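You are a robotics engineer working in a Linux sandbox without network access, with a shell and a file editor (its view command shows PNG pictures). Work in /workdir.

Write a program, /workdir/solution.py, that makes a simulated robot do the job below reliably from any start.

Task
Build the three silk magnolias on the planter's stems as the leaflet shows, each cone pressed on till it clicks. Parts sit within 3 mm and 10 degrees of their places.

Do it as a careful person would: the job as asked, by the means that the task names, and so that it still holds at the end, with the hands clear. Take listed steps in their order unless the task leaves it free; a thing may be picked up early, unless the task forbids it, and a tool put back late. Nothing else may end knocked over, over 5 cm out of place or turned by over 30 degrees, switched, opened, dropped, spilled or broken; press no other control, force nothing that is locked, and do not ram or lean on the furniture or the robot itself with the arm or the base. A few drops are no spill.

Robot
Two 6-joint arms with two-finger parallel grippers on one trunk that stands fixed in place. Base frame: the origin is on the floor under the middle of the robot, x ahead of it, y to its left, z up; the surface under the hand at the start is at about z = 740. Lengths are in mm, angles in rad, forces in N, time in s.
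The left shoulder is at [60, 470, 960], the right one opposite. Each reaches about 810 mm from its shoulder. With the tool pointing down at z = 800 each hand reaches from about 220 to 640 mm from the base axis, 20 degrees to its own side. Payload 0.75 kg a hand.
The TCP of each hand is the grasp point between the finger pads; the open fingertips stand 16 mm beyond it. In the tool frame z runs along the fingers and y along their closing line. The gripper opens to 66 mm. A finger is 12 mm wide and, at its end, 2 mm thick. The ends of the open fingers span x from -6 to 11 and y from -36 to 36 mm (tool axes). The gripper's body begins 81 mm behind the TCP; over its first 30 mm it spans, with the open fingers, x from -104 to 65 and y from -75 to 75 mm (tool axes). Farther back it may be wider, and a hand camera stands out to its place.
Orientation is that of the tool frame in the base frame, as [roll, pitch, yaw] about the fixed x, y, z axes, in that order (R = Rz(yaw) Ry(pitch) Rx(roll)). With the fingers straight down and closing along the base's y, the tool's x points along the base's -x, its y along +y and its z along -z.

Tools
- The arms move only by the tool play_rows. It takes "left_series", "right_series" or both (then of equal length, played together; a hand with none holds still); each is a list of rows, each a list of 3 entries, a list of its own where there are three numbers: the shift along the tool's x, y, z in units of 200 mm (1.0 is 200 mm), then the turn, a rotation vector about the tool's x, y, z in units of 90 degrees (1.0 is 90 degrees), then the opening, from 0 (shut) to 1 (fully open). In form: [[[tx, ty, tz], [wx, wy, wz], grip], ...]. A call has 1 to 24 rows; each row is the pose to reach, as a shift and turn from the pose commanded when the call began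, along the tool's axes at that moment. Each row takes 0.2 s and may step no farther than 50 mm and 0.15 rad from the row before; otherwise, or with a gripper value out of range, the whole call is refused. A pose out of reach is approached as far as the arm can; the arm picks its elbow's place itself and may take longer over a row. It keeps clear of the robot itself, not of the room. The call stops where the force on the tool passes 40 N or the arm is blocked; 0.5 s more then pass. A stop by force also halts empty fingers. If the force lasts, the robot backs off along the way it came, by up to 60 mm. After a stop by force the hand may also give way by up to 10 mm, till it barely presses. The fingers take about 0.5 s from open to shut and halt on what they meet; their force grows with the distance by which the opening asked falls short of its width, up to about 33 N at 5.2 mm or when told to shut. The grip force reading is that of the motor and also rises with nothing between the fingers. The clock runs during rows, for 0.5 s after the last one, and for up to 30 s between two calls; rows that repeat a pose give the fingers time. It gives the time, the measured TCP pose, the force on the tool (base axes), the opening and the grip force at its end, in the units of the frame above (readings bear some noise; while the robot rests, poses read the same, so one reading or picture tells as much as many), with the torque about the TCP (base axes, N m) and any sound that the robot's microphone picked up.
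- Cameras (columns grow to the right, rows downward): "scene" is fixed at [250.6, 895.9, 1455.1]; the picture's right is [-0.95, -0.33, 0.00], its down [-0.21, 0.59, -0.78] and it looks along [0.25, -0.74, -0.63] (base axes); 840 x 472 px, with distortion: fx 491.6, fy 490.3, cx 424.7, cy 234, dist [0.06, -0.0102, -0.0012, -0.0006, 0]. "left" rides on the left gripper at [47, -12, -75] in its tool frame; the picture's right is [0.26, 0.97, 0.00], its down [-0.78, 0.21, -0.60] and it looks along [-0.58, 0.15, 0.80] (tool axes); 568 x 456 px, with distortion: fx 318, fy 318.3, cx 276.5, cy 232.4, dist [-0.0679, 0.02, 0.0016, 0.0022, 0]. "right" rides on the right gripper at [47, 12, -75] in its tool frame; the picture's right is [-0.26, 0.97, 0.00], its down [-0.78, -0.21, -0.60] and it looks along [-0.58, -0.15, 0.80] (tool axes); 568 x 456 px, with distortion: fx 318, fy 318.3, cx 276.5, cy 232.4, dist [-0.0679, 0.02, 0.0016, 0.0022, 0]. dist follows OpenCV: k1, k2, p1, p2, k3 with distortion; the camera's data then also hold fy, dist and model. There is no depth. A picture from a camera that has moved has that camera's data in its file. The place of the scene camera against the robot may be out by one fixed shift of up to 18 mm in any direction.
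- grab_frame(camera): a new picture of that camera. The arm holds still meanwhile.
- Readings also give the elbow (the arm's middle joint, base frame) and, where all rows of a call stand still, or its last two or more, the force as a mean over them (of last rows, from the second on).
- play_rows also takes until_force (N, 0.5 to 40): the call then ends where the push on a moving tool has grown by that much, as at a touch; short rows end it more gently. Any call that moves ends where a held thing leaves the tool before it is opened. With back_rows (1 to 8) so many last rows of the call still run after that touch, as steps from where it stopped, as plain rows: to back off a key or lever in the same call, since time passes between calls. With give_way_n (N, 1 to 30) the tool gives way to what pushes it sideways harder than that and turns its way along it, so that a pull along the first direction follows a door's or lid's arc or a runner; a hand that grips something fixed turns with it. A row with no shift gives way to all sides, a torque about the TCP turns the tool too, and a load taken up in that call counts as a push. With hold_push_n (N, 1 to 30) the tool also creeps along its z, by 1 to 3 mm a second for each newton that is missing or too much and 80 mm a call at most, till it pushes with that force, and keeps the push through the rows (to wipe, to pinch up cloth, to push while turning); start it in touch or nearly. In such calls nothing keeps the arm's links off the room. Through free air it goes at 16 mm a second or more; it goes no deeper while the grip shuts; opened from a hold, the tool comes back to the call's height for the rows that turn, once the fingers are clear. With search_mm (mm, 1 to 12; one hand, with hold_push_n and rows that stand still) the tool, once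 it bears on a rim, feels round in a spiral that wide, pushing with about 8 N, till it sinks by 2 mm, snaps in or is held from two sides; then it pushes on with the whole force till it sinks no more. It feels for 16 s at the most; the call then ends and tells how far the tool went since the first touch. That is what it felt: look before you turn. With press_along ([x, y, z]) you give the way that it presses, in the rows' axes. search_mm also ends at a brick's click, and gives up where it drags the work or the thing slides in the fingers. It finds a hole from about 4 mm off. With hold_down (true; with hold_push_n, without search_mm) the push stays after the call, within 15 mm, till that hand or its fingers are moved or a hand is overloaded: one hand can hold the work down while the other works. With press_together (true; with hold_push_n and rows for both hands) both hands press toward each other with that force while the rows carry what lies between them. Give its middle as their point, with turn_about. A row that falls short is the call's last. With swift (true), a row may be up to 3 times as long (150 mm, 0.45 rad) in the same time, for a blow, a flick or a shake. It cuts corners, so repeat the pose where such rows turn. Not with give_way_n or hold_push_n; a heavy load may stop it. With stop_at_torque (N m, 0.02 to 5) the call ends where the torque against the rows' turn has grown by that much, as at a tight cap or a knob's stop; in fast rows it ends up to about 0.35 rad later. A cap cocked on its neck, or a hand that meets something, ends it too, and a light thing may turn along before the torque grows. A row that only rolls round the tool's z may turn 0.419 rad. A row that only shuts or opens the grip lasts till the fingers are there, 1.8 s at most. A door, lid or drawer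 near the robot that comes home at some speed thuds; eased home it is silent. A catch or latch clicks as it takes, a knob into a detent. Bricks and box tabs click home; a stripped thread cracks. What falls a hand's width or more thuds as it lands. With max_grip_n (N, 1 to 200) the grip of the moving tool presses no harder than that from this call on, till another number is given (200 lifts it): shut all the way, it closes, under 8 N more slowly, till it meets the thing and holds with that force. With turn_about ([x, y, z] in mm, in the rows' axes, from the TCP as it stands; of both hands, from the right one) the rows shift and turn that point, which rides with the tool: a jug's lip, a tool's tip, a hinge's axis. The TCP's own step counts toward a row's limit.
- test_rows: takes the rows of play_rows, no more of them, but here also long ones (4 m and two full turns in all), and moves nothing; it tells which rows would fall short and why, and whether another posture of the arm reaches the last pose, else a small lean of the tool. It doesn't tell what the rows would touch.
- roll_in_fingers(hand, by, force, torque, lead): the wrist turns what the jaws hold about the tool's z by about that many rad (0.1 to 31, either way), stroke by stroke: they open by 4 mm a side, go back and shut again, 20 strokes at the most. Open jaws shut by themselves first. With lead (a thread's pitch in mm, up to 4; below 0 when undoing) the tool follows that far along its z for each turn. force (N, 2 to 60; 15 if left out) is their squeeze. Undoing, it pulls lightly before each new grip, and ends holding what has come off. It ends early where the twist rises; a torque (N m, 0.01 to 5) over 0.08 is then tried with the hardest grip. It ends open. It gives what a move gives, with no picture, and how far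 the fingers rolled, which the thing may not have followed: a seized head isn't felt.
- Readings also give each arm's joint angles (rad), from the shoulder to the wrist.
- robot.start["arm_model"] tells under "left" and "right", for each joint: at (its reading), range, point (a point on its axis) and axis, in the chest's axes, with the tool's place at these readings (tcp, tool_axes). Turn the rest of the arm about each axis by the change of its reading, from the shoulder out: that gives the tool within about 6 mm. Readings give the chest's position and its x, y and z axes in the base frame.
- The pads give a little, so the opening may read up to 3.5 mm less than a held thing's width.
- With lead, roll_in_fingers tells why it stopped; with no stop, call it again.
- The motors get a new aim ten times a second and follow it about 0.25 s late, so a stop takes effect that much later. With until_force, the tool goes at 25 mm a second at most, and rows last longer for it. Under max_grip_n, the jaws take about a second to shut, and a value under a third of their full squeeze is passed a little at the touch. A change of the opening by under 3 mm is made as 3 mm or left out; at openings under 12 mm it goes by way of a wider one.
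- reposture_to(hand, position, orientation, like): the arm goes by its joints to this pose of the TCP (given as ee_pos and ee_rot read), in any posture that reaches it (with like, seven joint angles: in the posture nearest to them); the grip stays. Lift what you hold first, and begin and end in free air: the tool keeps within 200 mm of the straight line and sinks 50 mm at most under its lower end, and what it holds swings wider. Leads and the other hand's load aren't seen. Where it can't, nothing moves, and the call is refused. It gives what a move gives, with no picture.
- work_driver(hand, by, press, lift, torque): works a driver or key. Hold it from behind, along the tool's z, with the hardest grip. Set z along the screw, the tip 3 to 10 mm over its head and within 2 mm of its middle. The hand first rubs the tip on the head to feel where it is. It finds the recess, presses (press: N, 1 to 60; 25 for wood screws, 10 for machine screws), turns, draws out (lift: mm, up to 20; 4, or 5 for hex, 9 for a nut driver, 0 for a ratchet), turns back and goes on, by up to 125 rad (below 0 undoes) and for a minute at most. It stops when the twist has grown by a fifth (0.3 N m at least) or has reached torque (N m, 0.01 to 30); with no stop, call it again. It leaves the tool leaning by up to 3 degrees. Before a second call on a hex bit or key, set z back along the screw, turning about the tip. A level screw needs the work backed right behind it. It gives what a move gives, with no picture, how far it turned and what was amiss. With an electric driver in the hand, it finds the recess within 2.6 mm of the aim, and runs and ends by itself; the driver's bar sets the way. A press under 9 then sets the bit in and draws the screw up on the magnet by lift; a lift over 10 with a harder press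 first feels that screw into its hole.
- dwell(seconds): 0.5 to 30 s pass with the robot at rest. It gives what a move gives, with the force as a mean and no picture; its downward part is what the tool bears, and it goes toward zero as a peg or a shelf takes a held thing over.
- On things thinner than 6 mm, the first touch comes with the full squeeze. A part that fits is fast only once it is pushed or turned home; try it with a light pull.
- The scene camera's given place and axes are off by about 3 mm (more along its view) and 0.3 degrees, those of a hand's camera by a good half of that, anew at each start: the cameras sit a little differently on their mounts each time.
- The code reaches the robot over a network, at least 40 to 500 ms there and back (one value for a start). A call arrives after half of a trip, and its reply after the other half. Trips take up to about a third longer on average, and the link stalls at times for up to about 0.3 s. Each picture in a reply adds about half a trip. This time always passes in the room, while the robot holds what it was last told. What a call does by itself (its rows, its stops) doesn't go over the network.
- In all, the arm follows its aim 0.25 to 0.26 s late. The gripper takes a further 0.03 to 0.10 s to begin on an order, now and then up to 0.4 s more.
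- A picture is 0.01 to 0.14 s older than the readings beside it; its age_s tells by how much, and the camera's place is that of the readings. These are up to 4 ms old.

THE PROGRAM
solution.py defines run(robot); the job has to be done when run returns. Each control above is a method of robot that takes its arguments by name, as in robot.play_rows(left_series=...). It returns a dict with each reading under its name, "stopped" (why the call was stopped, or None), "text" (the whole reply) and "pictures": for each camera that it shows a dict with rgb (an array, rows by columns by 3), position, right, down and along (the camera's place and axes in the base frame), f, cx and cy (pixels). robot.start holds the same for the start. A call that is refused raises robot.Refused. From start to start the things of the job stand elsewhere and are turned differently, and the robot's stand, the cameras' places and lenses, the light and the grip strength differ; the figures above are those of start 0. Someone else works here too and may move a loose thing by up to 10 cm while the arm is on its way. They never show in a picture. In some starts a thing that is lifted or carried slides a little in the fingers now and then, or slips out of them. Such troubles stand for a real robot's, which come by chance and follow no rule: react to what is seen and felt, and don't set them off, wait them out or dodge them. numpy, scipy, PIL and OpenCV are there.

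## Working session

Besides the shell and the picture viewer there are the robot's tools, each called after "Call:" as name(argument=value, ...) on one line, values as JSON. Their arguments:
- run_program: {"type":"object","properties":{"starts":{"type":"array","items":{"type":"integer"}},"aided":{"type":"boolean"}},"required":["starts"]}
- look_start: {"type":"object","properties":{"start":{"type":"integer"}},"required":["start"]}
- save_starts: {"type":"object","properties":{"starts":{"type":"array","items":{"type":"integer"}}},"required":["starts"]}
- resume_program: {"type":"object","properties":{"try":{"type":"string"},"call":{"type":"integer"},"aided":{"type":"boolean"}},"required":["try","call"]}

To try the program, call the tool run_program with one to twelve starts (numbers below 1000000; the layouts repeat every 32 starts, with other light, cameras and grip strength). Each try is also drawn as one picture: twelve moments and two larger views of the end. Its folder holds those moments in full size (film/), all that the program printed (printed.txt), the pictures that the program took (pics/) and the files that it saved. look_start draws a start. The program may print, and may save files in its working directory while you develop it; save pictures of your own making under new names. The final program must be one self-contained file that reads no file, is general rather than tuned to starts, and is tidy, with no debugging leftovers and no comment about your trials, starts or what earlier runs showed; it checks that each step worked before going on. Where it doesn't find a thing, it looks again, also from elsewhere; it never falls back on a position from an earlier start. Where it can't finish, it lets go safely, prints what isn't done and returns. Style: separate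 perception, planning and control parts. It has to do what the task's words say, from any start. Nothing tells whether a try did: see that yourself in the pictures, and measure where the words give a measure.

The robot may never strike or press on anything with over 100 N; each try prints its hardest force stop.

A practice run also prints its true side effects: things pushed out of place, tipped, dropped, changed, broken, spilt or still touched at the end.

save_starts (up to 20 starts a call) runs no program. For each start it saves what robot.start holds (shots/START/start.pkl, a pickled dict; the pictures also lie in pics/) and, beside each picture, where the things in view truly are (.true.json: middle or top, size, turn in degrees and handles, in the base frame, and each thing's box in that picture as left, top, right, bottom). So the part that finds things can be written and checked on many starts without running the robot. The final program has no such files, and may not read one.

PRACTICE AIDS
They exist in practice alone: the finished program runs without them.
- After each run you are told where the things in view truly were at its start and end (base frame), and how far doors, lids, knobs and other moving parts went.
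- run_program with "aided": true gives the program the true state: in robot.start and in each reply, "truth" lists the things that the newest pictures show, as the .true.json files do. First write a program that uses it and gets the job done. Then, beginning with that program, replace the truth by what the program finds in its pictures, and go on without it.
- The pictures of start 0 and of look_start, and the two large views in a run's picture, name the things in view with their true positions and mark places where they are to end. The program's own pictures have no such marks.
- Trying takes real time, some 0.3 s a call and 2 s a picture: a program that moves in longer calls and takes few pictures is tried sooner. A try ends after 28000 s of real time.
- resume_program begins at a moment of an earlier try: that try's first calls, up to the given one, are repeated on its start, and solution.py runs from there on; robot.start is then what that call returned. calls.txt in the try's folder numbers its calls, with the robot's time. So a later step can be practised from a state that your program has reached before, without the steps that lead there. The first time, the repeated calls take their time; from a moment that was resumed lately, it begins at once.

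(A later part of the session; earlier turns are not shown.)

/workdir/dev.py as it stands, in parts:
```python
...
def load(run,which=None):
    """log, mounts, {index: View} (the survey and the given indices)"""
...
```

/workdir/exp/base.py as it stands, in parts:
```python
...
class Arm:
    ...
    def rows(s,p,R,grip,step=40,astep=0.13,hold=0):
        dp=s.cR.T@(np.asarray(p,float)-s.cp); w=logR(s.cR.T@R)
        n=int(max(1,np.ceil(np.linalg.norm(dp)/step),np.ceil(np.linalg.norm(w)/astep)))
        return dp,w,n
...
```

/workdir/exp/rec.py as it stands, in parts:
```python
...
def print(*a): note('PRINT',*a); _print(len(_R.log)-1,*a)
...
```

```bash
cd /workdir && cat src/54_strategy.py src/52_moves.py
```

```text
# =============================================================================
# Planning: what to do next
# =============================================================================

@dataclass(eq=False)
class Shift:
    """One arm lifts an end of the planter a little by its pin, and draws it along; the other end trails."""
    planter: Planter
    stem: int
    way: np.ndarray
    side: str = None
    axes: np.ndarray = None     # the hand's

    HOVER = 35.0
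    OPENING = 20.0

    @property
    def grip_point(self):
        return self.planter.tip(self.stem) - UP * (11.0 if self.planter.layers[self.stem] < 3 else 6.5)

    @cached_property
    def poses(self):
        """Those that the planter passes through."""
        half, poses = Planter.BOX[0], []
        outward = self.stem * self.planter.axes[:, 0]
        heel = self.planter.foot - half * outward
        for share in (0.25, 0.5, 0.75, 1.0):
            pin = self.planter.foot + Planter.STEM_SPACING * self.stem * self.planter.axes[:, 0] + share * self.way
            turned = unit(pin - heel)
            middle = pin - Planter.STEM_SPACING * turned
            heel = middle - half * turned
            poses.append(np.r_[middle[:2], self.planter.pose[2] + wrap(bearing(turned) - bearing(outward))])
        return poses

    @property
    def outcome(self):
        return Planter(self.poses[-1], self.planter.layers)


class Strategy:
    """Follows the leaflet layer by layer, and first clears up whatever would hinder that."""

    def __init__(self, scene, chains):
        self.scene, self.planner = scene, Planner(scene, chains)
        self.alone = self.planner.supposing(loose=[])       # as if a part had no neighbours

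    def next_step(self, may_shift):
        """The next Move or Shift, or None if nothing more can be done."""
        return ((may_shift and self.rearrangement(6.0)) or self.rescue() or self.assembly()
                or (may_shift and self.rearrangement(2.5)) or None)

    def wanted_parts(self):
        sorts = {part.sort for stem in STEMS for part in self.scene.planter.wanted(stem)}
        return [part for part in self.scene.loose if part.sort in sorts]

    def assembly(self):
        """The next move for the lowest layer that can go on."""
        planter, planner = self.scene.planter, self.planner
        for layer, kind in enumerate(LAYERS):
            stems = [stem for stem in STEMS if planter.layers[stem] == layer]
            pairs = [(part, stem) for stem in stems for part in self.scene.loose
                     if part.sort == planter.place(stem, kind).sort]
            costs = {pair: min(move.cost, 12) if (move := planner.direct(*pair)) else 12 for pair in pairs}

            def outlook(pair):
                """The cost of the whole layer if it begins with this pair."""
                parts, rest = list({p for p, _ in pairs} - {pair[0]}), [s for s in stems if s != pair[1]]
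                return costs[pair] + min(sum(costs.get(other, 30) for other in zip(order, rest))
                                         for order in permutations(parts + [None] * len(rest), len(rest)))

            pairs.sort(key=lambda pair: outlook(pair) + 0.1 * costs[pair])
            for group in ([pair for pair in pairs if pair[1]], [pair for pair in pairs if not pair[1]]):
                for part, stem in group:
                    if move := planner.move_for(part, stem):
                        return move
                for part, stem in group:
                    if move := planner.make_room(part, lambda other: other.move_for(part, stem)):
                        return move
        return None

    def rescue(self):
        """The move that takes a part from where the growing flowers would shut it in, or None."""
        for part in self.wanted_parts():
            now = self.alone.table_costs(part).min()
            if part.relays == 0 and self.alone.when_due(part.kind).table_costs(part).min() > now + 2.5:
                move = self.planner.relay(part) or self.planner.make_room(part, lambda other: other.relay(part))
                if move:
                    return move
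        return None

    @staticmethod
    def hindrances(planner, parts):
        """What it costs to take each of the parts, and to serve each stem."""
        for part in parts:
            yield planner.table_costs(part).min()
        for stem, kind in product(STEMS, (CONE, LEAF, NARROW, STAMEN)):
            if planner.scene.planter.layers[stem] <= LAYERS.index(kind):
                yield 4 * planner.when_due(kind).stem_costs(kind, stem).min()

    def rearrangement(self, limit):
        """If a part or a stem costs more than the limit: a shift of the planter, or a move that clears its way."""
        parts = self.wanted_parts()
        costs = list(self.hindrances(self.alone, parts))
        if max(costs, default=0) < limit:
            return None
        stuck = [part for part, cost in zip(parts, costs) if cost >= limit]
        for shift, swept, blockers in self.remedies(stuck, min(max(costs) - limit / 3, 14.0)):
            if not blockers:
                return shift
            for part in blockers:
                def clear(planner):
                    return planner.relay(part, shunned=[np.add(block, [0, 0, 0, 0, 0, 15, 0]) for block in swept])
                if move := clear(self.planner) or self.planner.make_room(part, clear):
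                    return move
        return None

    def walks(self):
        """Series of shifts: one end of the planter is drawn any way, and then the other may be swung after it."""
        planter = self.scene.planter
        ends = [stem for stem in (-1, 1) if planter.layers[stem] <= LAYERS.index(STAMEN)]
        for stem, length, angle in product(ends, range(30, 121, 22), deg(np.arange(-150, 151, 30))):
            first = Shift(planter, stem, length * stem * heading(planter.pose[2] + angle))
            yield [first]
            for swing in (-105, -80, -55, -30, 30, 55, 80, 105) if -stem in ends else ():
                yield [first, Shift(first.outcome, -stem, swing * first.outcome.axes[:, 1])]

    def open_walks(self, stuck):
        """The walks that stay on the bare table: (effort, shifts, swept blocks, parts in their way)."""
        scene = self.scene
        outline = level_grid((-150, -50), (151, 51), 10.0, 0.0).reshape(-1, 3)
        rims = np.array([part.middle + circle(16) * [part.kind.radius, 16 if part.kind is LEAF else part.kind.radius, 0]
                         @ rot_z(part.yaw).T for part in scene.loose]).reshape(-1, 16, 3)
        for shifts in self.walks():
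            poses = [pose for shift in shifts for pose in shift.poses[1::2]]
            change = poses[-1] - scene.planter.pose
            under = np.array([[*pose[:2], 0] + outline @ rot_z(pose[2]).T for pose in poses])
            if abs(change[2]) < deg(26) and scene.ground.level[scene.ground.cells(under)].all():
                swept = [box_block(pose) for pose in poses]
                blockers = [part for part, gap in zip(scene.loose, nearest_block(rims, swept).min(1)) if gap < 8]
                if not set(blockers) & set(stuck):
                    effort = (np.linalg.norm(change[:2]) / 40) ** 2 + abs(change[2]) / deg(15) + 2 * len(blockers)
                    effort += sum(1 + np.linalg.norm(shift.way) / 100 for shift in shifts)
                    yield effort, shifts, swept, blockers

    def choose_grip(self, shift):
        """Settles the arm and the hand's axes for a shift, and returns their cost."""
        azimuths, tilts = np.meshgrid(AZIMUTHS[::2], deg(np.arange(0, 71, 10)))
        axes = hand_axes(azimuths, tilts)
        ends = [shift.grip_point - axes @ PAD + share * shift.way for share in (0, 1)]
        costs = ((tilts - deg(25)) / deg(30)) ** 2
        for planter, positions in zip((shift.planter, shift.outcome), ends):
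            room = Room(replace(self.scene, planter=planter), without_stem=shift.stem)
            costs = costs + self.planner.pose_costs(room, Shift.OPENING, positions, axes, (0.0, Shift.HOVER))
        for side, own in zip(SIDES, costs):
            own[np.ptp(self.planner.chains[side].inverse(np.array(ends), axes), axis=0).max(-1) > 1.0] = np.inf
        best = cheapest(costs)
        shift.side, shift.axes = SIDES[best[0]], axes[best[1:]]
        return costs[best]

    def remedies(self, stuck, limit):
        """The best few walks that free the stuck parts, and after which nothing costs as much as the limit:
        (first shift, swept blocks, parts in their way)."""
        found, grip_cost, parts = [], cache(self.choose_grip), self.wanted_parts()
        for effort, shifts, swept, blockers in sorted(self.open_walks(stuck), key=lambda walk: walk[0]):
            if len(found) >= 3 and effort + 5 > found[0][0]:
                break
            if np.isinf(grip_cost(shifts[0])):
                continue
            near = [part for part in parts if part not in blockers + stuck
                    and nearest_block(part.middle, swept[-1:]) < 130]
            costs = [0.0]
            for cost in self.hindrances(self.alone.supposing(planter=shifts[-1].outcome), stuck + near):
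                costs.append(cost)
                if cost >= limit:
                    break
            else:
                total = effort + 1.5 * max(costs) + 0.5 * max(map(grip_cost, shifts))
                if np.isfinite(total):
                    found.append((total, shifts[0], swept, blockers))
                    found.sort(key=lambda remedy: remedy[0])
        return [remedy[1:] for remedy in found[:4]]


# =============================================================================
# Planning: how to take a part and bring it to its stem
# =============================================================================

AZIMUTHS = deg(np.arange(0, 360, 5.0))
TILTS = deg(np.arange(-50, 46, 5.0))
HOVER = 55.0        # of the hand over a part on the table
PIN_HOVER = 18.0    # of a held part over a pin's tip


def grasp_pose(part, azimuth, tilt):
    """The tool pose(s) for taking a part, with the hand's azimuth counted from the part's yaw."""
    axes = hand_axes(part.yaw + azimuth, tilt)
    rise = part.kind.tips + 6 * (abs(np.sin(tilt)) + np.cos(tilt))
    floor = part.middle[2] - (8 if part.kind is CONE else part.kind.hub / 2)
    point = np.array([*part.middle[:2], floor]) + UP * np.asarray(rise)[..., None]
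    return point - axes @ PAD, axes


def is_crosswise(kind, azimuth):
    """Whether the fingers meet a cone so far askew that they hold it as it lies, by its ends."""
    return (kind is CONE) & (abs(wrap(azimuth, np.pi)) > deg(12))


def settled(kind, azimuth):
    """The hand's azimuth from the part's yaw once the fingers have shut, which pushes a cone into line."""
    return azimuth - wrap(azimuth, np.pi) * (kind is CONE) * ~is_crosswise(kind, azimuth)


def opening_for(kind, crosswise=False):
    return (kind.hub if crosswise else kind.width) + (11.0 if kind is CONE else 8.0)


def stem_axes(kind, azimuth):
    """A part's axes on a stem, for a hand of this azimuth that took it along its yaw."""
    return rot_z(azimuth + np.pi) if kind is CONE else rot_z(azimuth)


def cheapest(costs):
    return np.unravel_index(np.argmin(costs), costs.shape)


@dataclass
class Move:
    """One arm takes a part and brings it to a stem, or to a spot on the table."""
    part: Part
    side: str
    azimuth: float          # of the hand as it takes the part, counted from the part's yaw
    tilt: float
    goal: Part              # the part as it is to end
    stem: int = None
    cost: float = 0.0

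    @property
    def crosswise(self):
        return is_crosswise(self.part.kind, self.azimuth)

    def distances(self):
        """How many grid steps each grasp (side, tilt, azimuth) lies from that of this move."""
        steps = np.maximum(abs(TILTS - self.tilt)[:, None], abs(wrap(AZIMUTHS - self.azimuth))) / deg(5)
        return np.array([steps if side == self.side else steps + np.inf for side in SIDES])


class Planner:
    """Searches hand poses on a grid of arms, tilts and azimuths, for one state of the scene."""

    RELAY_COST = 4.0

    def __init__(self, scene, chains):
        self.scene, self.chains = scene, chains
        self.table_costs, self.stem_costs = cache(self.table_costs), cache(self.stem_costs)

    def supposing(self, **changes):
        """The planner for a changed scene."""
        return Planner(replace(self.scene, **changes), self.chains)

    def when_due(self, kind):
        """The planner for the time when the flowers have grown to this layer."""
        layer, planter = LAYERS.index(kind), self.scene.planter
        return self.supposing(planter=Planter(planter.pose, {
            stem: max(count, layer + abs(stem)) for stem, count in planter.layers.items()}))

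    def pose_costs(self, room, opening, positions, axes, rises, slack=0.0):
        """The cost (side, ...) of hand poses that must be good at each of the rises.

        A `slack` of 1 allows for the small errors that turn up as a plan is carried out."""
        costs = np.full((len(SIDES),) + positions.shape[:-1], np.inf)
        for side, out in zip(SIDES, costs):
            chain = self.chains[side]
            q = np.array([chain.inverse(positions + UP * rise, axes) for rise in rises])
            margin = joint_margin(q).min(0) + 0.03 * slack
            usable = (margin > 0) & (np.ptp(q, axis=0).max(-1) < 1.0)
            if usable.any():
                q = q[:, usable]
                gap = np.min([room.clearance(chain, level, opening) for level in q], axis=0) + 2 * slack
                strain = 2.0 * np.exp(-margin[usable] / 0.08) + np.exp((JOINT_LOW[2] - q[..., 2].min(0)) / 0.15)
                out[usable] = np.where(gap > 0, 4 * np.exp(-abs(gap) / 5) + 0.4 * abs(q[0, :, 3]) + strain, np.inf)
        return costs

    def reach_costs(self, part, room, crosswise=False):
        """The cost (side, tilt, azimuth from the part's yaw) of having the hand at a lying part."""
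        positions, axes = grasp_pose(part, *np.meshgrid(AZIMUTHS, TILTS))
        return self.pose_costs(room, opening_for(part.kind, crosswise), positions, axes, (0.0, HOVER))

    @staticmethod
    def grasp_costs(part):
        """The cost (side, tilt, azimuth from the part's yaw) of gripping a part, wherever it lies."""
        costs = (TILTS[:, None] / deg(40)) ** 4 + sum(4.0 * (move.distances() < 3.5) for move in part.mishaps)
        if part.kind is NARROW:     # a finger that leans farther meets the rim of its bowl
            costs = costs + 6.0 * (abs(TILTS[:, None]) > deg(36))
        if part.kind is CONE:
            costs = costs + np.where(is_crosswise(CONE, AZIMUTHS), 2.5 + 1.5 * abs(np.sin(2 * AZIMUTHS)),
                                     30 * np.sin(AZIMUTHS) ** 2)
        return costs

    def table_costs(self, part):
        """The cost (side, tilt, azimuth from the part's yaw) of taking a lying part."""
        room = Room(self.scene, part)
        costs = self.reach_costs(part, room)
        if part.kind is CONE:
            costs = np.where(is_crosswise(CONE, AZIMUTHS), self.reach_costs(part, room, True), costs)
        return costs + self.grasp_costs(part)

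    def can_take(self, move):
        """Whether a move's grasp is in reach and clear, as the part lies now."""
        position, axes = grasp_pose(move.part, move.azimuth, move.tilt)
        costs = self.pose_costs(Room(self.scene, move.part), opening_for(move.part.kind, move.crosswise),
                                position[None], axes[None], (0.0, HOVER), 1.0)
        return np.isfinite(costs[SIDES.index(move.side), 0])

    def seat_costs(self, hold, stem, axes, slack=0.0):
        """The cost (side, ...) of lowering a held part with these axes onto a stem."""
        planter, kind = self.scene.planter, hold.part.kind
        seat = planter.place(stem, kind).origin
        rises = (0.0, planter.tip(stem)[2] - seat[2] + PIN_HOVER)
        return self.pose_costs(Room(self.scene, without_stem=stem), opening_for(kind), *hold.hand_pose(seat, axes),
                               rises, slack)

    def stem_costs(self, kind, stem):
        """The cost (side, tilt on the table, azimuth from the planter's yaw) of threading a part.

        The camera is to be on top there, looking down the part's hole."""
        part = Part.lying(kind, False, (0.0, 0.0), 0.0)
        azimuths, tilts = np.meshgrid(AZIMUTHS, TILTS)
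        if kind is CONE:
            costs = np.where(tilts < deg(-32), ((tilts + deg(46)) / deg(8)) ** 2, np.inf)
        else:
            steepest = deg(36 if kind is NARROW else 46)
            costs = np.where((tilts > deg(12)) & (tilts < steepest), ((tilts - deg(28)) / deg(14)) ** 2, np.inf)
        costs, usable = np.array([costs] * len(SIDES)), np.isfinite(costs)
        hold = Hold.of(part, *grasp_pose(part, 0 * azimuths[usable], tilts[usable]))
        costs[:, usable] += self.seat_costs(hold, stem, stem_axes(kind, self.scene.planter.pose[2] + azimuths[usable]))
        return costs

    def turn_on_stem(self, move, hold, axes):
        """The axes for a part on its stem, `axes` if they will do, given how it really sits in the fingers."""
        turns = wrap(AZIMUTHS[::len(AZIMUTHS) // (move.part.kind.lobes or len(AZIMUTHS))])
        costs = self.seat_costs(hold, move.stem, rot_z(turns) @ axes, 1.0)[SIDES.index(move.side)]
        if np.isinf(costs.min()):
            return None
        return rot_z(turns[np.argmin(costs + 2.0 * (turns != 0) + abs(turns))]) @ axes

    def last_leg(self, part, stem):
        """The cost (side, tilt, azimuth from the part's yaw) of going on to a stem from each grasp,
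        and the index of the hand's azimuth at the stem."""
        count = len(AZIMUTHS)
        shifts = (np.arange(count)[:, None] + np.arange(0, count, count // (part.kind.lobes or count))) % count
        options = self.stem_costs(part.kind, stem)[..., shifts]
        if part.kind is CONE:
            options[:, :, 1:] = np.inf
        return options.min(-1), shifts[np.arange(count), options.argmin(-1)]

    def direct(self, part, stem):
        """The move that brings a part to a stem in one go, or None."""
        onward, arrival = self.last_leg(part, stem)
        costs = self.table_costs(part) + onward
        best = side, tilt, azimuth = cheapest(costs)
        if np.isinf(costs[best]):
            return None
        planter = self.scene.planter
        goal = planter.place(stem, part.kind)
        goal.axes = stem_axes(part.kind, planter.pose[2] + AZIMUTHS[arrival[best]] - AZIMUTHS[azimuth])
        return Move(part, SIDES[side], AZIMUTHS[azimuth], TILTS[tilt], goal, stem, costs[best])

    def free_spots(self, part, shunned):
        """Places on the bare table, and for each the room that the part has there at each yaw."""
        ground, kind = self.scene.ground, part.kind
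        spots = level_grid((290, -340), (640, 470), 15.0, TABLE).reshape(-1, 3)
        radius = 16.5 if kind is LEAF else kind.radius
        offsets = heading(AZIMUTHS[::3, None]) * np.linspace(-1, 1, 5)[:, None] * (kind.radius - radius)
        discs = spots[:, None, None] + offsets
        gaps = nearest_block(discs, [*self.scene.blocks(part), *shunned])
        inland = ndimage.distance_transform_edt(ground.level)[ground.cells(discs)] * ground.STEP
        gaps = np.minimum(gaps, inland - 10).min(-1).repeat(3, axis=1) - radius
        usable = gaps.max(1) > 10
        return spots[usable], gaps[usable]

    def relay(self, part, stem=None, shunned=(), taking=None):
        """The move that lays a part where it can be taken when it is due and, if a stem is given,
        from where it can be brought to that stem; or None. `taking` gives the grasps' costs."""
        taking = self.table_costs(part) if taking is None else taking
        onward = np.zeros_like(taking) if stem is None else self.last_leg(part, stem)[0]
        onward = onward + self.grasp_costs(replace(part, mishaps=[]))
        spots, gaps = self.free_spots(part, shunned)
        if np.isinf(taking.min()) or np.isinf(onward.min()) or not len(spots):
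            return None

        def strain(costs):
            reach = np.array([np.linalg.norm((spots - SHOULDER[side])[:, :2], axis=1) for side in SIDES])
            return (costs.min((1, 2))[:, None] + (np.maximum(reach - 560, 0) / 80) ** 2).min(0)

        promise = (strain(taking) + strain(onward) + 4 * np.exp(-gaps.max(1) / 25)
                   + np.linalg.norm(spots - part.middle, axis=1) / 500)
        room, count = Room(self.when_due(part.kind).scene, part), len(AZIMUTHS)
        laying, retaking = ((np.arange(count)[:, None] + np.round(azimuths / AZIMUTHS[1]).astype(int)) % count
                            for azimuths in (settled(part.kind, AZIMUTHS), AZIMUTHS))
        best = None
        for attempt in range(40):
            k = np.argmin(promise)
            if np.isinf(promise[k]) or (best and attempt >= 8):
                break
            promise[np.linalg.norm(spots - spots[k], axis=1) < 25] = np.inf
            there = self.reach_costs(Part.lying(part.kind, part.pink, spots[k], 0.0), room)
            first, second = there[..., laying] + taking[:, :, None], there[..., retaking] + onward[:, :, None]
            costs = (first.min((0, 1, 3)) + second.min((0, 1, 3)) + self.RELAY_COST * (1 + part.relays)
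                     + np.where(gaps[k] > 10, 4 * np.exp(-gaps[k] / 15), np.inf))
            yaw = np.argmin(costs)
            if costs[yaw] < (best.cost if best else np.inf):
                side, tilt, azimuth = cheapest(first[:, :, yaw])
                goal = Part.lying(part.kind, part.pink, spots[k], AZIMUTHS[yaw])
                best = Move(part, SIDES[side], AZIMUTHS[azimuth], TILTS[tilt], goal, None, costs[yaw])
        return best

    def set_down(self, move):
        """The move that lays down the part which was taken for another move; or None."""
        return self.relay(move.part, taking=np.where(move.distances() < 0.5, 0.0, np.inf))

    def move_for(self, part, stem):
        """The next move on a part's way to a stem, or None."""
        direct = self.direct(part, stem)
        if direct and direct.cost < 7:
            return direct
        return min(filter(None, (direct, self.relay(part, stem))), key=lambda move: move.cost, default=None)

    def make_room(self, part, plan):
        """The move that takes away whichever other part keeps plan(planner) from finding a move; or None."""
        loose = self.scene.loose
        if not plan(self.supposing(loose=[part])):
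            return None
        for blocker in sorted(loose, key=lambda other: np.linalg.norm(other.middle - part.middle))[1:]:
            others = [other for other in loose if other is not blocker]
            freed = plan(self.supposing(loose=others))
            if freed:
                shunned = [(*at.middle[:2], 0, 0, 0, at.kind.radius + 35, 0) for at in (part, freed.goal, blocker)]
                move = self.relay(blocker, shunned=shunned)
                if move and plan(self.supposing(loose=others + [move.goal])):
                    return move
        return None
```

```bash
cd /workdir && cat src/10_kinematics.py src/50_room.py
```

```text
# =============================================================================
# Geometry and kinematics
# =============================================================================

UP = np.array([0.0, 0.0, 1.0])
TABLE = 740.0
WORK_LOW, WORK_HIGH = (230.0, -520.0), (850.0, 620.0)     # the corners of the table area in reach
SIDES = ("left", "right")
SHOULDER = {"left": np.array([60.0, 470.0, 960.0]), "right": np.array([60.0, -470.0, 960.0])}
UPPER_ARM = np.array([59.55, 0.0, 300.0])
FOREARM = 300.0
HAND = 199.7
# The joint ranges that plans may use: inside the stops, and off the stretched elbow and wrist.
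JOINT_LOW = np.array([-2.0, -1.6, 0.42, -2.7, 0.22, -2.95])
JOINT_HIGH = np.array([2.0, 1.2, 2.75, 2.7, 2.08, 2.95])
# The ranges that no command may leave.
STOP_LOW = np.array([-3.03, -1.8, 0.28, -3.03, 0.05, -3.03])
STOP_HIGH = np.array([3.03, 1.215, 3.08, 3.03, 2.18, 3.03])
deg = np.radians


def unit(v):
    return v / np.linalg.norm(v, axis=-1, keepdims=True)


def wrap(angle, period=2 * np.pi):
    return (angle + period / 2) % period - period / 2


def heading(angle):
    """The level unit vector(s) that point along this angle."""
    angle = np.asarray(angle, float)
    return np.stack([np.cos(angle), np.sin(angle), np.zeros_like(angle)], -1)


def bearing(v):
    return np.arctan2(v[..., 1], v[..., 0])


def rot_z(angle):
    c, s = np.cos(angle), np.sin(angle)
    out = np.zeros(np.shape(angle) + (3, 3))
    out[..., 0, 0], out[..., 0, 1], out[..., 1, 0], out[..., 1, 1], out[..., 2, 2] = c, -s, s, c, 1
    return out


def rot_y(angle):
    c, s = np.cos(angle), np.sin(angle)
    out = np.zeros(np.shape(angle) + (3, 3))
    out[..., 0, 0], out[..., 0, 2], out[..., 2, 0], out[..., 2, 2], out[..., 1, 1] = c, s, -s, c, 1
    return out


def rot_vec(v):
    return Rotation.from_rotvec(v).as_matrix()


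def log_rot(matrix):
    return Rotation.from_matrix(matrix).as_rotvec()


def turn(matrix, v):
    """Applies rotation(s) to vector(s)."""
    return np.einsum("...ij,...j->...i", matrix, v)


def hand_axes(azimuth, tilt):
    """Tool axes with a level closing line, the camera on the `azimuth` side and the fingers
    swung from straight down toward that side by `tilt` (so the camera is on top if tilt > 0)."""
    return rot_z(azimuth) @ rot_y(-np.asarray(tilt, float)) @ np.diag([1.0, -1.0, -1.0])


def joint_margin(q):
    """How far q lies inside the usable joint ranges (negative outside or out of reach)."""
    return np.minimum(q - JOINT_LOW, JOINT_HIGH - q).min(-1)


class Chain:
    """The links of an arm whose shoulder has the given place and axes."""

    def __init__(self, shoulder, frame=np.eye(3)):
        self.shoulder, self.frame = shoulder, frame

    def links(self, q):
        """Elbow, wrist and tool position and the tool's axes for joint angles q (..., 6)."""
        q = np.asarray(q, float)
        axes = self.frame @ rot_z(q[..., 0]) @ rot_y(q[..., 1])
        elbow = self.shoulder + axes @ UPPER_ARM
        axes = axes @ rot_y(q[..., 2])
        wrist = elbow + FOREARM * axes[..., 2]
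        axes = axes @ rot_z(q[..., 3]) @ rot_y(q[..., 4]) @ rot_z(q[..., 5])
        return elbow, wrist, wrist + HAND * axes[..., 2], axes

    def forward(self, q):
        return self.links(q)[2:]

    def inverse(self, position, axes):
        """Joint angles (elbow up, wrist bent down) for tool pose(s); stretched where out of reach."""
        wrist = (position - HAND * axes[..., 2] - self.shoulder) @ self.frame
        upper = np.linalg.norm(UPPER_ARM)
        lean = np.arctan2(UPPER_ARM[0], UPPER_ARM[2])
        cosine = ((wrist ** 2).sum(-1) - upper ** 2 - FOREARM ** 2) / (2 * upper * FOREARM)
        bend = np.arccos(np.clip(cosine, -1, 1))
        waist = bearing(wrist)
        shoulder = (np.arctan2(np.hypot(wrist[..., 0], wrist[..., 1]), wrist[..., 2]) - lean
                    - np.arctan2(FOREARM * np.sin(bend), upper + FOREARM * np.cos(bend)))
        elbow = bend + lean
        rest = np.swapaxes(self.frame @ rot_z(waist) @ rot_y(shoulder + elbow), -1, -2) @ axes
        return np.stack([waist, shoulder, elbow, np.arctan2(rest[..., 1, 2], rest[..., 0, 2]),
                         np.arccos(np.clip(rest[..., 2, 2], -1, 1)),
                         np.arctan2(rest[..., 2, 1], -rest[..., 2, 0])], -1)

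    def jacobian(self, q, point):
        """How a point that rides with the tool moves with each joint (3 x 6, mm per rad)."""
        elbow, wrist, _, axes = self.links(q)
        waist = self.frame @ rot_z(q[0])
        forearm = waist @ rot_y(q[1] + q[2])
        pivots = np.array([self.shoulder, self.shoulder, elbow, wrist, wrist, wrist])
        hinges = np.array([waist[:, 2], waist[:, 1], waist[:, 1], forearm[:, 2],
                           (forearm @ rot_z(q[3]))[:, 1], axes[:, 2]])
        return np.cross(hinges, point - pivots).T

    def gravity_load(self, q):
        """The rough torque of the arm's own weight about each joint (N m)."""
        elbow, wrist, _, axes = self.links(q)
        masses = ((0.8, (self.shoulder + elbow) / 2, 2), (0.75, (elbow + wrist) / 2, 3),
                  (0.8, wrist + axes @ [-10.0, 0.0, 90.0], 6))
        load = np.zeros(6)
        for mass, centre, joints in masses:
            load[:joints] -= 9.81e-3 * mass * self.jacobian(q, centre)[2, :joints]
        return load


# =============================================================================
# Planning: room for the arm
# =============================================================================

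# Balls that cover the hand, as (x, y, z, radius) in tool axes; a finger's y counts from its inner face.
FINGER_BALLS = np.array([[-3.5, 1, 14, 3.5], [3.5, 1, 14, 3.5], [-2, 4, 4, 6], [4, 4, 4, 6], [0, 7, -10, 9],
                         [7, 7, -10, 9], [4, 12, -28, 14], [14, 12, -28, 14], [8, 18, -50, 20],
                         [22, 18, -50, 20], [10, 22, -70, 24]])
BODY_BALLS = np.array([[50, 14, -84, 29], [0, 52, -102, 30], [0, 20, -102, 30], [-45, 5, -105, 28],
                       [-82, 3, -102, 27], [-98, 15, -87, 12], [-98, 15, -117, 12], [-75, 15, -87, 12],
                       [0, 8, -145, 45], [0, 3, -200, 44]])
FOREARM_RADIUS = 38.0
# The robot's own deck and the feet of its arms, as blocks.
ROBOT_BLOCKS = [(0, 0, 0, 205, 700, 0, 826), (60, 470, 0, 0, 0, 100, 1010), (60, -470, 0, 0, 0, 100, 1010)]


class Room:
    """Tells how far the arm stays from everything."""

    AMPLE = 30.0

    def __init__(self, scene, without_part=None, without_stem=None):
        self.blocks = np.array(scene.blocks(without_part, without_stem) + ROBOT_BLOCKS)
        self.ground = scene.ground

    def clearance(self, chain, q, opening, load=None):
        """The least gap, up to AMPLE, for each posture in q (n, 6); `load` adds balls in tool axes."""
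        half = np.concatenate([FINGER_BALLS + [0, opening / 2, 0, 0], BODY_BALLS])
        balls = np.concatenate([half, half * [1, -1, 1, 1]] + ([] if load is None else [load]))
        elbow, wrist, position, axes = chain.links(q)
        forearm = wrist[:, None] + (elbow - wrist)[:, None] * np.linspace(0.15, 0.75, 5)[:, None]
        centres = np.concatenate([position[:, None] + balls[:, :3] @ np.swapaxes(axes, 1, 2), forearm], 1)
        radii = np.r_[balls[:, 3], [FOREARM_RADIUS] * 5]
        bottoms = centres[..., 2] - radii
        fingertips = np.r_[balls[:, 2] > 0, [False] * 5]
        gaps = bottoms - self.ground.height[self.ground.cells(centres)] + 20 * fingertips
        gaps = np.minimum(gaps, self.AMPLE).ravel()

        order = np.argsort(bottoms.ravel())
        x, y, z = (centres[..., k].ravel()[order].astype(np.float32) for k in range(3))
        bottoms, radii = bottoms.ravel()[order], radii[order % len(radii)]
        for block in self.blocks.tolist():
            low = np.searchsorted(bottoms, block[6] + self.AMPLE)
            span = sum(block[3:6]) + radii.max() + self.AMPLE
            near = np.flatnonzero((abs(x[:low] - block[0]) < span) & (abs(y[:low] - block[1]) < span))
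            if len(near):
                beside = np.maximum(block_distance(x[near], y[near], block), 0)
                distances = np.sqrt(beside ** 2 + np.maximum(z[near] - block[6], 0) ** 2) - radii[near]
                gaps[order[near]] = np.minimum(gaps[order[near]], distances)
        return gaps.reshape(len(q), -1).min(1)


def find_route(chain, room, start, goal, opening, load=None):
    """Postures that lead from start to goal, straight in joint space, well clear of everything."""
    def detours(q):
        position, axes = chain.forward(q)
        back = unit((chain.shoulder - position) * [1, 1, 0])
        options = np.array([chain.inverse(position + back * retreat + UP * max(height - position[2], 0), axes)
                            for retreat in (0, 60, 160) for height in (0, 900, 1010, 1050)])
        return np.unique(options[joint_margin(options) > -0.03], axis=0)

    def travel(a, b):
        return abs((b - a) * [600, 600, 400, 150, 200, 120]).max(-1)

    def leg(a, b):
        steps = np.linspace(a, b, int(travel(a, b) / 14) + 2)
        return room.clearance(chain, steps, opening, load), np.linspace(0, travel(a, b), len(steps))

    def end_leg(end, via):
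        """Near its ends a route may be as tight as the end itself."""
        gaps, run = leg(end, via)
        return (gaps - np.minimum(gaps[0] - 2 + growth * run, wanted)).min()

    for wanted, growth in ((22.0, 0.1), (10.0, 0.1), (3.0, 0.05), (0.0, 0.0)):
        outs, ins = ([via for via in [end, *detours(end)] if end_leg(end, via) >= 0] for end in (start, goal))
        pairs = sorted(((a, b) for a in outs for b in ins),
                       key=lambda ab: travel(start, ab[0]) + travel(*ab) + travel(ab[1], goal))
        for a, b in pairs:
            gaps, run = leg(a, b)
            needed = np.minimum(np.minimum(gaps[0] + growth * run, gaps[-1] + growth * run[::-1]) - 2, wanted)
            if (gaps >= needed).all():
                route = [start, a, b, goal]
                return [q for last, q in zip(route, route[1:]) if travel(last, q) > 1] or [goal]
    return None
```

```bash
cd /workdir && export OMP_NUM_THREADS=1 OPENBLAS_NUM_THREADS=1; cat > calls.py <<'E'
import sys,pickle,numpy as np
np.set_printoptions(precision=2,suppress=True,linewidth=200)
L=pickle.load(open(f'runs/{sys.argv[1]}/log.pkl','rb'))
for i in range(int(sys.argv[2]),int(sys.argv[3])+1):
    n,k,d=L[i]
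    if n=='grab_frame': print(i,'pic'); continue
    if 'refused' in d: print(i,n,'REFUSED',d['refused'][:200]); continue
    s=k.get('hand') or ('left' if 'left_series' in k else 'right'); rows=k.get(s+'_series')
    print(i,n[:4],s[0],rows and len(rows),rows and np.round(np.array(rows[-1][0])*200,1),'t%.1f'%d['t'],np.array(d[s+'_ee_pos']),'F',np.array(d[s+'_wrist_force']),'q',np.delete(d[s+'_joint angles'],2),'w',d[s+'_grip_width'],(d['stopped'] or '')[:60],d.get('heard') or '','OOR' if 'out of reach' in d['text'] else '')
E
python3 calls.py 019_start14 74 84; python3 calls.py 019_start14 216 223;  python3 calls.py 019_start3 46 62; sed -E 's/array\(|\)//g; s/  +/ /g' runs/019_start3/notes.txt | cut -c1-150 | awk '$1<135' | grep -v look
```

```text
74 play r 2 [ 1.3  0.8 -0. ] t178.7 [632.7 -43.3 905.2] F [-1.4 -1.5  2.9] q [0.57 0.91 0.87 0.47 0.56 2.57] w 20.1   
75 play r 1 [0. 0. 0.] t179.8 [632.5 -42.6 904.9] F [-4.  -2.2  3.6] q [0.58 0.91 0.87 0.46 0.56 2.58] w 5.8   
76 play r 3 [ 7.3  0.5 -3.8] t181.1 [632.6 -42.5 904.8] F [6.5 2.3 2.5] q [0.58 0.91 0.87 0.46 0.55 2.58] w 5.8   
77 play r 5 [ 27.1   0.2 -18.8] t182.7 [632.  -44.1 905. ] F [ -2.5   0.  -12.2] q [0.58 0.91 0.87 0.44 0.57 2.6 ] w 5.8   
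78 play r 3 [ 4.2  0.3 -2.2] t184.0 [631.6 -44.  905.7] F [  1.7   2.2 -11.9] q [0.57 0.91 0.86 0.44 0.58 2.6 ] w 5.8   
79 play r 3 [ 4.2  0.3 -2.1] t185.2 [630.7 -42.1 907.7] F [  1.    0.3 -12. ] q [0.58 0.91 0.86 0.45 0.58 2.59] w 5.8   
80 play r 3 [ 4.2  0.3 -2.1] t186.5 [630.4 -39.9 909.9] F [ -2.7  -0.7 -14.2] q [0.58 0.91 0.85 0.44 0.58 2.59] w 5.8   
81 play r 16 [-41.3  -0.3 -36.1] t187.7 [632.2 -48.3 905.1] F [-18.5 -11.4   0.3] q [0.57 0.9  0.9  0.46 0.55 2.57] w 5.8 stopped in row 3 (right hand): the force on the tool passed   
82 play r 1 [0. 0. 0.] t189.6 [632.3 -48.8 904.9] F [-6.9 -4.1 -1.2] q [0.57 0.9  0.9  0.46 0.55 2.58] w 19.7   
83 play r 5 [ 53.1  -1.2 -41.4] t191.3 [635.4 -45.8 953.5] F [ 5.1  3.1 -4.9] q [0.57 0.86 0.82 0.42 0.62 2.62] w 19.7   
84 repo r None None t192.2 [634.1 -46.3 950. ] F [15.1  9.   0.1] q [0.57 0.86 0.84 0.42 0.62 2.62] w 19.7   
216 play r 1 [0. 0. 0.] t535.8 [630.8 -67.1 903.8] F [16.5 10.9  0.5] q [0.55 0.96 0.69 0.31 0.87 2.71] w 5.8   
217 play r 3 [ 6.1  0.2 -4.6] t537.1 [630.8 -67.5 903.7] F [21.6 12.1  0.4] q [0.55 0.96 0.69 0.31 0.86 2.71] w 5.4   
218 play r 5 [ 8.3 -0.9 -5.5] t538.8 [629.1 -67.8 906. ] F [-7.8 -5.3 -9.4] q [0.55 0.96 0.68 0.3  0.89 2.7 ] w 5.4   
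219 play r 3 [ 3.5  0.1 -2.6] t540.0 [629.  -67.9 906.2] F [  5.3   2.8 -11.9] q [0.55 0.96 0.68 0.3  0.89 2.7 ] w 5.4   
220 play r 3 [ 3.5  0.1 -2.6] t541.3 [628.3 -62.6 909.9] F [19.5 12.1 -9. ] q [0.56 0.96 0.67 0.3  0.88 2.7 ] w 5.8   
221 play r 16 [-43.4  25.2 -26.7] t542.5 [630.1 -71.  903.9] F [-18.9 -11.7  -3.2] q [0.55 0.95 0.72 0.3  0.85 2.7 ] w 5.4 stopped in row 3 (right hand): the force on the tool passed   
222 play r 1 [0. 0. 0.] t544.4 [629.9 -71.4 903.6] F [-10.8  -6.1  -2.2] q [0.55 0.95 0.72 0.3  0.86 2.7 ] w 19.7   
223 play r 6 [ 35.3  -1.3 -40.6] t546.2 [631.3 -66.6 960.4] F [-12.   -7.6  -2.2] q [0.55 0.93 0.58 0.28 0.97 2.73] w 19.7   
46 play l 1 [0. 0. 0.] t81.0 [634.5  45.  904.9] F [-7.1  8.1  1.9] q [ 0.72  0.93  0.84 -0.52  0.6  -2.42] w 5.8   
47 play l 3 [ 7.1  1.1 -3.8] t82.2 [634.5  45.  904.8] F [-7.2  6.9 -1.1] q [ 0.71  0.93  0.84 -0.5   0.6  -2.44] w 5.8   
48 play l 5 [ 27.5   1.3 -18.4] t83.8 [633.2  44.2 907. ] F [ -4.2   3.6 -12.1] q [ 0.72  0.93  0.82 -0.5   0.62 -2.44] w 5.8   
49 play l 3 [ 4.1  0.6 -2.2] t85.0 [632.4  43.4 908.4] F [ -2.4   2.4 -11.8] q [ 0.72  0.93  0.82 -0.51  0.63 -2.44] w 5.8   
50 play l 3 [ 4.1  0.6 -2.2] t86.2 [632.7  43.  909. ] F [  5.4  -4.1 -12. ] q [ 0.72  0.93  0.82 -0.5   0.63 -2.44] w 5.8   
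51 play l 15 [-40.4   2.6 -36.4] t87.3 [630.7  46.6 905.2] F [-16.7  14.8  -1.3] q [ 0.72  0.91  0.86 -0.52  0.6  -2.42] w 5.8 stopped in row 3 (left hand): the force on the tool passed i  
52 play l 1 [0. 0. 0.] t88.3 [632.   46.6 907.8] F [-10.8  10.7   0.3] q [ 0.72  0.91  0.86 -0.52  0.61 -2.42] w 19.6   
53 play l 6 [ 58.8   2.7 -46.2] t90.1 [633.4  45.7 960.2] F [ 3.1 -3.8 -5.3] q [ 0.72  0.86  0.8  -0.47  0.67 -2.47] w 19.6   
54 repo l None None t94.5 [633.   46.2 959.5] F [ 9.4 -8.6  0.7] q [ 0.72  0.86  0.81  2.67 -0.67  0.67] w 19.6   
55 play l 19 [-143.9 -285.3 -375.7] t97.1 [ 574.3  322.1 1027.4] F [12.2 -3.7  1.1] q [ 0.31  0.3   1.36  3.05 -1.01  1.24] w 66.1   OOR
56 repo l None None t97.9 [ 573.9  322.  1027. ] F [12.8 -4.3  1.4] q [ 0.31  0.3   1.36  3.05 -1.01  1.24] w 66.1   
57 play l 9 [ -16.8 -204.2 -143.2] t98.9 [ 562.6  336.1 1032.1] F [11.5 -4.5  0.8] q [ 0.29  0.26  1.39  3.06 -1.04  1.3 ] w 66.1   OOR
58 repo l None None t99.8 [ 562.1  336.2 1031.9] F [10.6 -2.8 -0.2] q [ 0.29  0.26  1.39  3.06 -1.05  1.3 ] w 66.1   
59 play l 9 [  -7.7 -194.4 -127.3] t100.8 [ 548.8  348.5 1037.6] F [12.  -3.6  0.8] q [ 0.27  0.22  1.42  3.06 -1.08  1.38] w 66.1   OOR
60 repo l None None t105.5 [ 545.7  347.9 1032.7] F [ 2.6 -0.9 -4.8] q [ 0.27  0.22  1.44 -0.07  1.08 -1.76] w 66.1   
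61 play l 8 [   5.  -183.5 -110. ] t107.7 [ 356.3  442.3 1071.7] F [5.1 1.  1.6] q [-0.19 -0.3   1.92  0.43  1.44 -1.32] w 66.1   
62 play r 15 [-301.9  -60.3  171.2] t111.3 [ 556.9 -158.4 1038.8] F [-10.2  -4.8  -2.5] q [0.45 0.45 1.13 0.4  1.04 2.38] w 66.1   
42 59 calibrated 75 [0.09 0.22]
42 59 planter 18 [607.46 -75.68 1.3 ] 1368 0.85 [([605.0, -78.0, 847.0], -106.0, 0]
42 59 SHIFT left 1 [-50.06 14.07 0. ] [607.46 -75.68 1.3 ] [581.2 -65.85 1.49]
46 81 grip 5.8 [641.9 43.2 900.1]
47 82 push 3.5 [641.9 43.2 900. ] [-7.2, 6.9, -1.1]
49 85 push 5.5 [639.8 41.7 903.6] [-2.4, 2.4, -11.8]
50 86 push 7.5 [640.1 41.3 904.2] [5.4, -4.1, -12.0]
51 87 EVENT stopped in row 3 (left hand: the force on the tool passed its limit at 40 N (the readings are from after the stop; the commanded pose is n
52 88 PRINT the left arm was stopped: stopped in row 3 (left hand: the force on the tool passed its limit at 40 N (the readings are from after the sto
55 97 PRINT the left arm was stopped: out of reach
57 99 PRINT the left arm was stopped: out of reach
59 101 PRINT the left arm was stopped: out of reach
72 134 planter 4 [605.65 -74.52 1.31] 550 0.86 [([603.0, -77.0, 847.0], -105.0, 0]
73 144 SHIFT left 1 [-50.29 13.24 0. ] [605.65 -74.52 1.31] [579.23 -65.13 1.51]
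79 155 grip 5.8 [637.3 45.3 897.8]
80 156 push 3.5 [637.3 45.2 897.7] [-13.0, 11.3, -0.4]
82 159 push 5.5 [635.8 45.8 898.2] [1.2, -2.4, -14.5]
83 160 push 7.5 [635.7 45. 899.2] [6.1, -6.1, -13.0]
84 161 push 9.5 [635.7 44.6 899.8] [4.6, -3.8, -14.9]
85 162 push 11.5 [635.7 44. 900.8] [1.1, -2.0, -15.7]
86 164 EVENT stopped in row 3 (left hand: the force on the tool passed its limit at 40 N (the readings are from after the stop; the commanded pose is 
87 165 PRINT the left arm was stopped: stopped in row 3 (left hand: the force on the tool passed its limit at 40 N (the readings are from after the st
90 173 PRINT the left arm was stopped: out of reach
92 175 PRINT the left arm was stopped: out of reach
94 177 PRINT the left arm was stopped: out of reach
107 210 planter 4 [604.91 -73.93 1.32] 561 0.88 [([603.0, -77.0, 847.0], -104.0, 0]
108 223 SHIFT left 1 [-50.38 12.87 0. ] [604.91 -73.93 1.32] [578.43 -64.73 1.52]
112 232 grip 5.6 [635.4 46. 898.9]
113 233 push 3.5 [635.5 45.9 898.8] [-3.8, 5.3, 0.9]
115 236 push 5.5 [633.9 46.3 899.3] [0.7, -0.9, -13.9]
116 237 push 7.5 [633.8 46.1 899.6] [-1.9, 1.7, -14.1]
117 238 push 9.5 [633.8 44.3 902.1] [2.7, -1.0, -13.8]
118 239 push 11.5 [633.7 43.4 903.9] [3.5, -3.9, -12.4]
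119 240 EVENT stopped in row 3 (left hand: the force on the tool passed its limit at 40 N (the readings are from after the stop; the commanded pose is
120 241 PRINT the left arm was stopped: stopped in row 3 (left hand: the force on the tool passed its limit at 40 N (the readings are from after the s
123 250 PRINT the left arm was stopped: out of reach
125 252 PRINT the left arm was stopped: out of reach
127 254 PRINT the left arm was stopped: out of reach
```

```bash
cd /workdir && export OMP_NUM_THREADS=1 OPENBLAS_NUM_THREADS=1; sed -E 's/array\(|\)//g; s/  +/ /g' runs/019_start14/notes.txt | cut -c1-170 | awk '$1>276' | grep -v " look " | head -70
```

```text
277 656 MOVE leaf pair [316. 173.] right [255. 40.] -> -1 5.8
280 664 refind ([-0.5, 0.7], '-3' TRUE d[ 4. -0. 0.] yaw0 tilt0
280 664 PRINT the leaf pair or its neighbours lie otherwise than planned
280 664 MOVE leaf pair [ 432. -132.] right [5. 0.] -> [ 380. -130.] 7.6
283 676 refind ([0.2, 0.4], '0' TRUE d[ 1. -1. 0.] yaw-1 tilt0
289 684 grip 12.9 [ 431.6 -132.4 748.5]
291 686 hold ([ 0.5, -0. , -0. ], '0.0' w 12.6 TRUE d[ 1. -1. -0.] yaw-7 tilt0
295 697 lower [ 0.3 -1.2 -0.2]
297 702 MOVE leaf pair [ 380. -131.] right [70. 40.] -> -1 3.3
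299 705 refind ([1.6, 1.1], '-4' TRUE d[ 1. -1. 0.] yaw-1 tilt0
304 712 grip 12.2 [ 381.7 -130. 752.5]
306 714 hold ([-0. , -0.1, -0.2], '0.2' w 12.2 TRUE d[ 0. -0. 1.] yaw-1 tilt0
308 720 hold ([ 0., -0., 0.], '0.0' w 11.9 TRUE d[ 2. -2. -0.] yaw2 tilt0
311 724 pin [-0.2 -0.2]
317 731 sink [ -0.3 0.1 -10.8] elbow 0.69
317 731 entered [ -0.3 0.1 -10.8] pinerr [-0.04 -0.14 0. ]
318 734 lower [0.4 0.5 0.5]
321 738 turn 1 [] TRUE d[ 2. -2. 0.] yaw-2 tilt0
322 744 MOVE leaf pair [316. 173.] left [345. 35.] -> 0 1.9
324 747 refind ([-0.1, -0.4], '0' TRUE d[4. 0. 0.] yaw0 tilt0
330 754 grip 10.9 [317.2 174.7 748.4]
332 756 hold None w 10.9 TRUE d[13. -3. 1.] yaw-19 tilt3
332 756 PRINT the leaf pair doesn't sit well in the fingers
335 764 lower [-1.9 1.7 -0.9]
337 767 MOVE leaf pair [498. 307.] left [165. 35.] -> 0 1.8
339 772 refind None TRUE d[ 6. -13. 0.] yaw-16 tilt0
339 772 PRINT the leaf pair isn't where it was
345 786 MOVE leaf pair [499. 296.] left [165. 35.] -> 0 1.8
347 790 refind ([ 0.2, -0.3], '0' TRUE d[ 5. -1. 0.] yaw-1 tilt0
353 797 grip 12.2 [500.4 295. 750.5]
355 799 hold ([ 0.6, 0.3, -0.6], '0.5' w 12.2 TRUE d[ 4. -1. -0.] yaw-0 tilt1
358 806 hold ([0., 0., 0.], '0.0' w 12.2 TRUE d[ 3. -2. -0.] yaw0 tilt2
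365 814 pin None
372 820 pin None
379 828 pin [-2.2 0.8]
385 833 pin None
392 842 sink [ 3. -6.7 -0.3] elbow 0.76
393 844 sink [ 4. -7.5 -0.6] elbow 0.75
395 845 hold ([0., 0., 0.], '0.0' w 12.2 TRUE d[ 3. -1. -1.] yaw2 tilt2
402 853 pin None
409 860 pin None
416 867 pin None
423 874 pin [0.8 1.2]
429 880 pin None
435 887 sink [ 2.9 -5.7 -0.2] elbow 0.83
436 889 sink [ 3.7 -6.8 -0.3] elbow 0.82
438 890 hold ([0., 0., 0.], '0.0' w 12.2 TRUE d[ 2. -1. 0.] yaw0 tilt3
445 898 pin None
452 905 pin None
459 912 pin [-1.4 1.2]
465 918 pin None
471 925 sink [ 2.9 -4.5 -0.7] elbow 0.83
472 927 sink [ 3.5 -4.9 -0.9] elbow 0.82
474 928 hold ([0., 0., 0.], '0.0' w 12.2 TRUE d[ 3. -1. 0.] yaw1 tilt4
481 936 pin None
488 943 pin None
495 950 pin None
502 957 pin None
509 964 pin None
515 970 pin None
522 977 pin None
522 977 PRINT a pin doesn't show through the hole
526 988 lower [-1.7 -0.1 -0. ]
540 1022 planter 4 [511.61 -22.34 2.85] 347 0.85 [([513.0, -24.0, 847.0], -17.0, 0]
540 1022 MOVE leaf pair [498. 305.] left [135. 35.] -> 0 1.8
542 1027 refind ([-1.1, -0.2], '2' TRUE d[ 5. -1. 0.] yaw-0 tilt0
548 1035 grip 13.3 [499.3 302.8 749.1]
550 1037 hold ([ 0.5, 0.1, -0.5], '0.2' w 13.3 TRUE d[ 5. -0. -0.] yaw0 tilt2
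553 1046 hold ([ 0., -0., 0.], '0.0' w 13.3 TRUE d[ 2. -1. -0.] yaw-1 tilt4
560 1054 pin None
```

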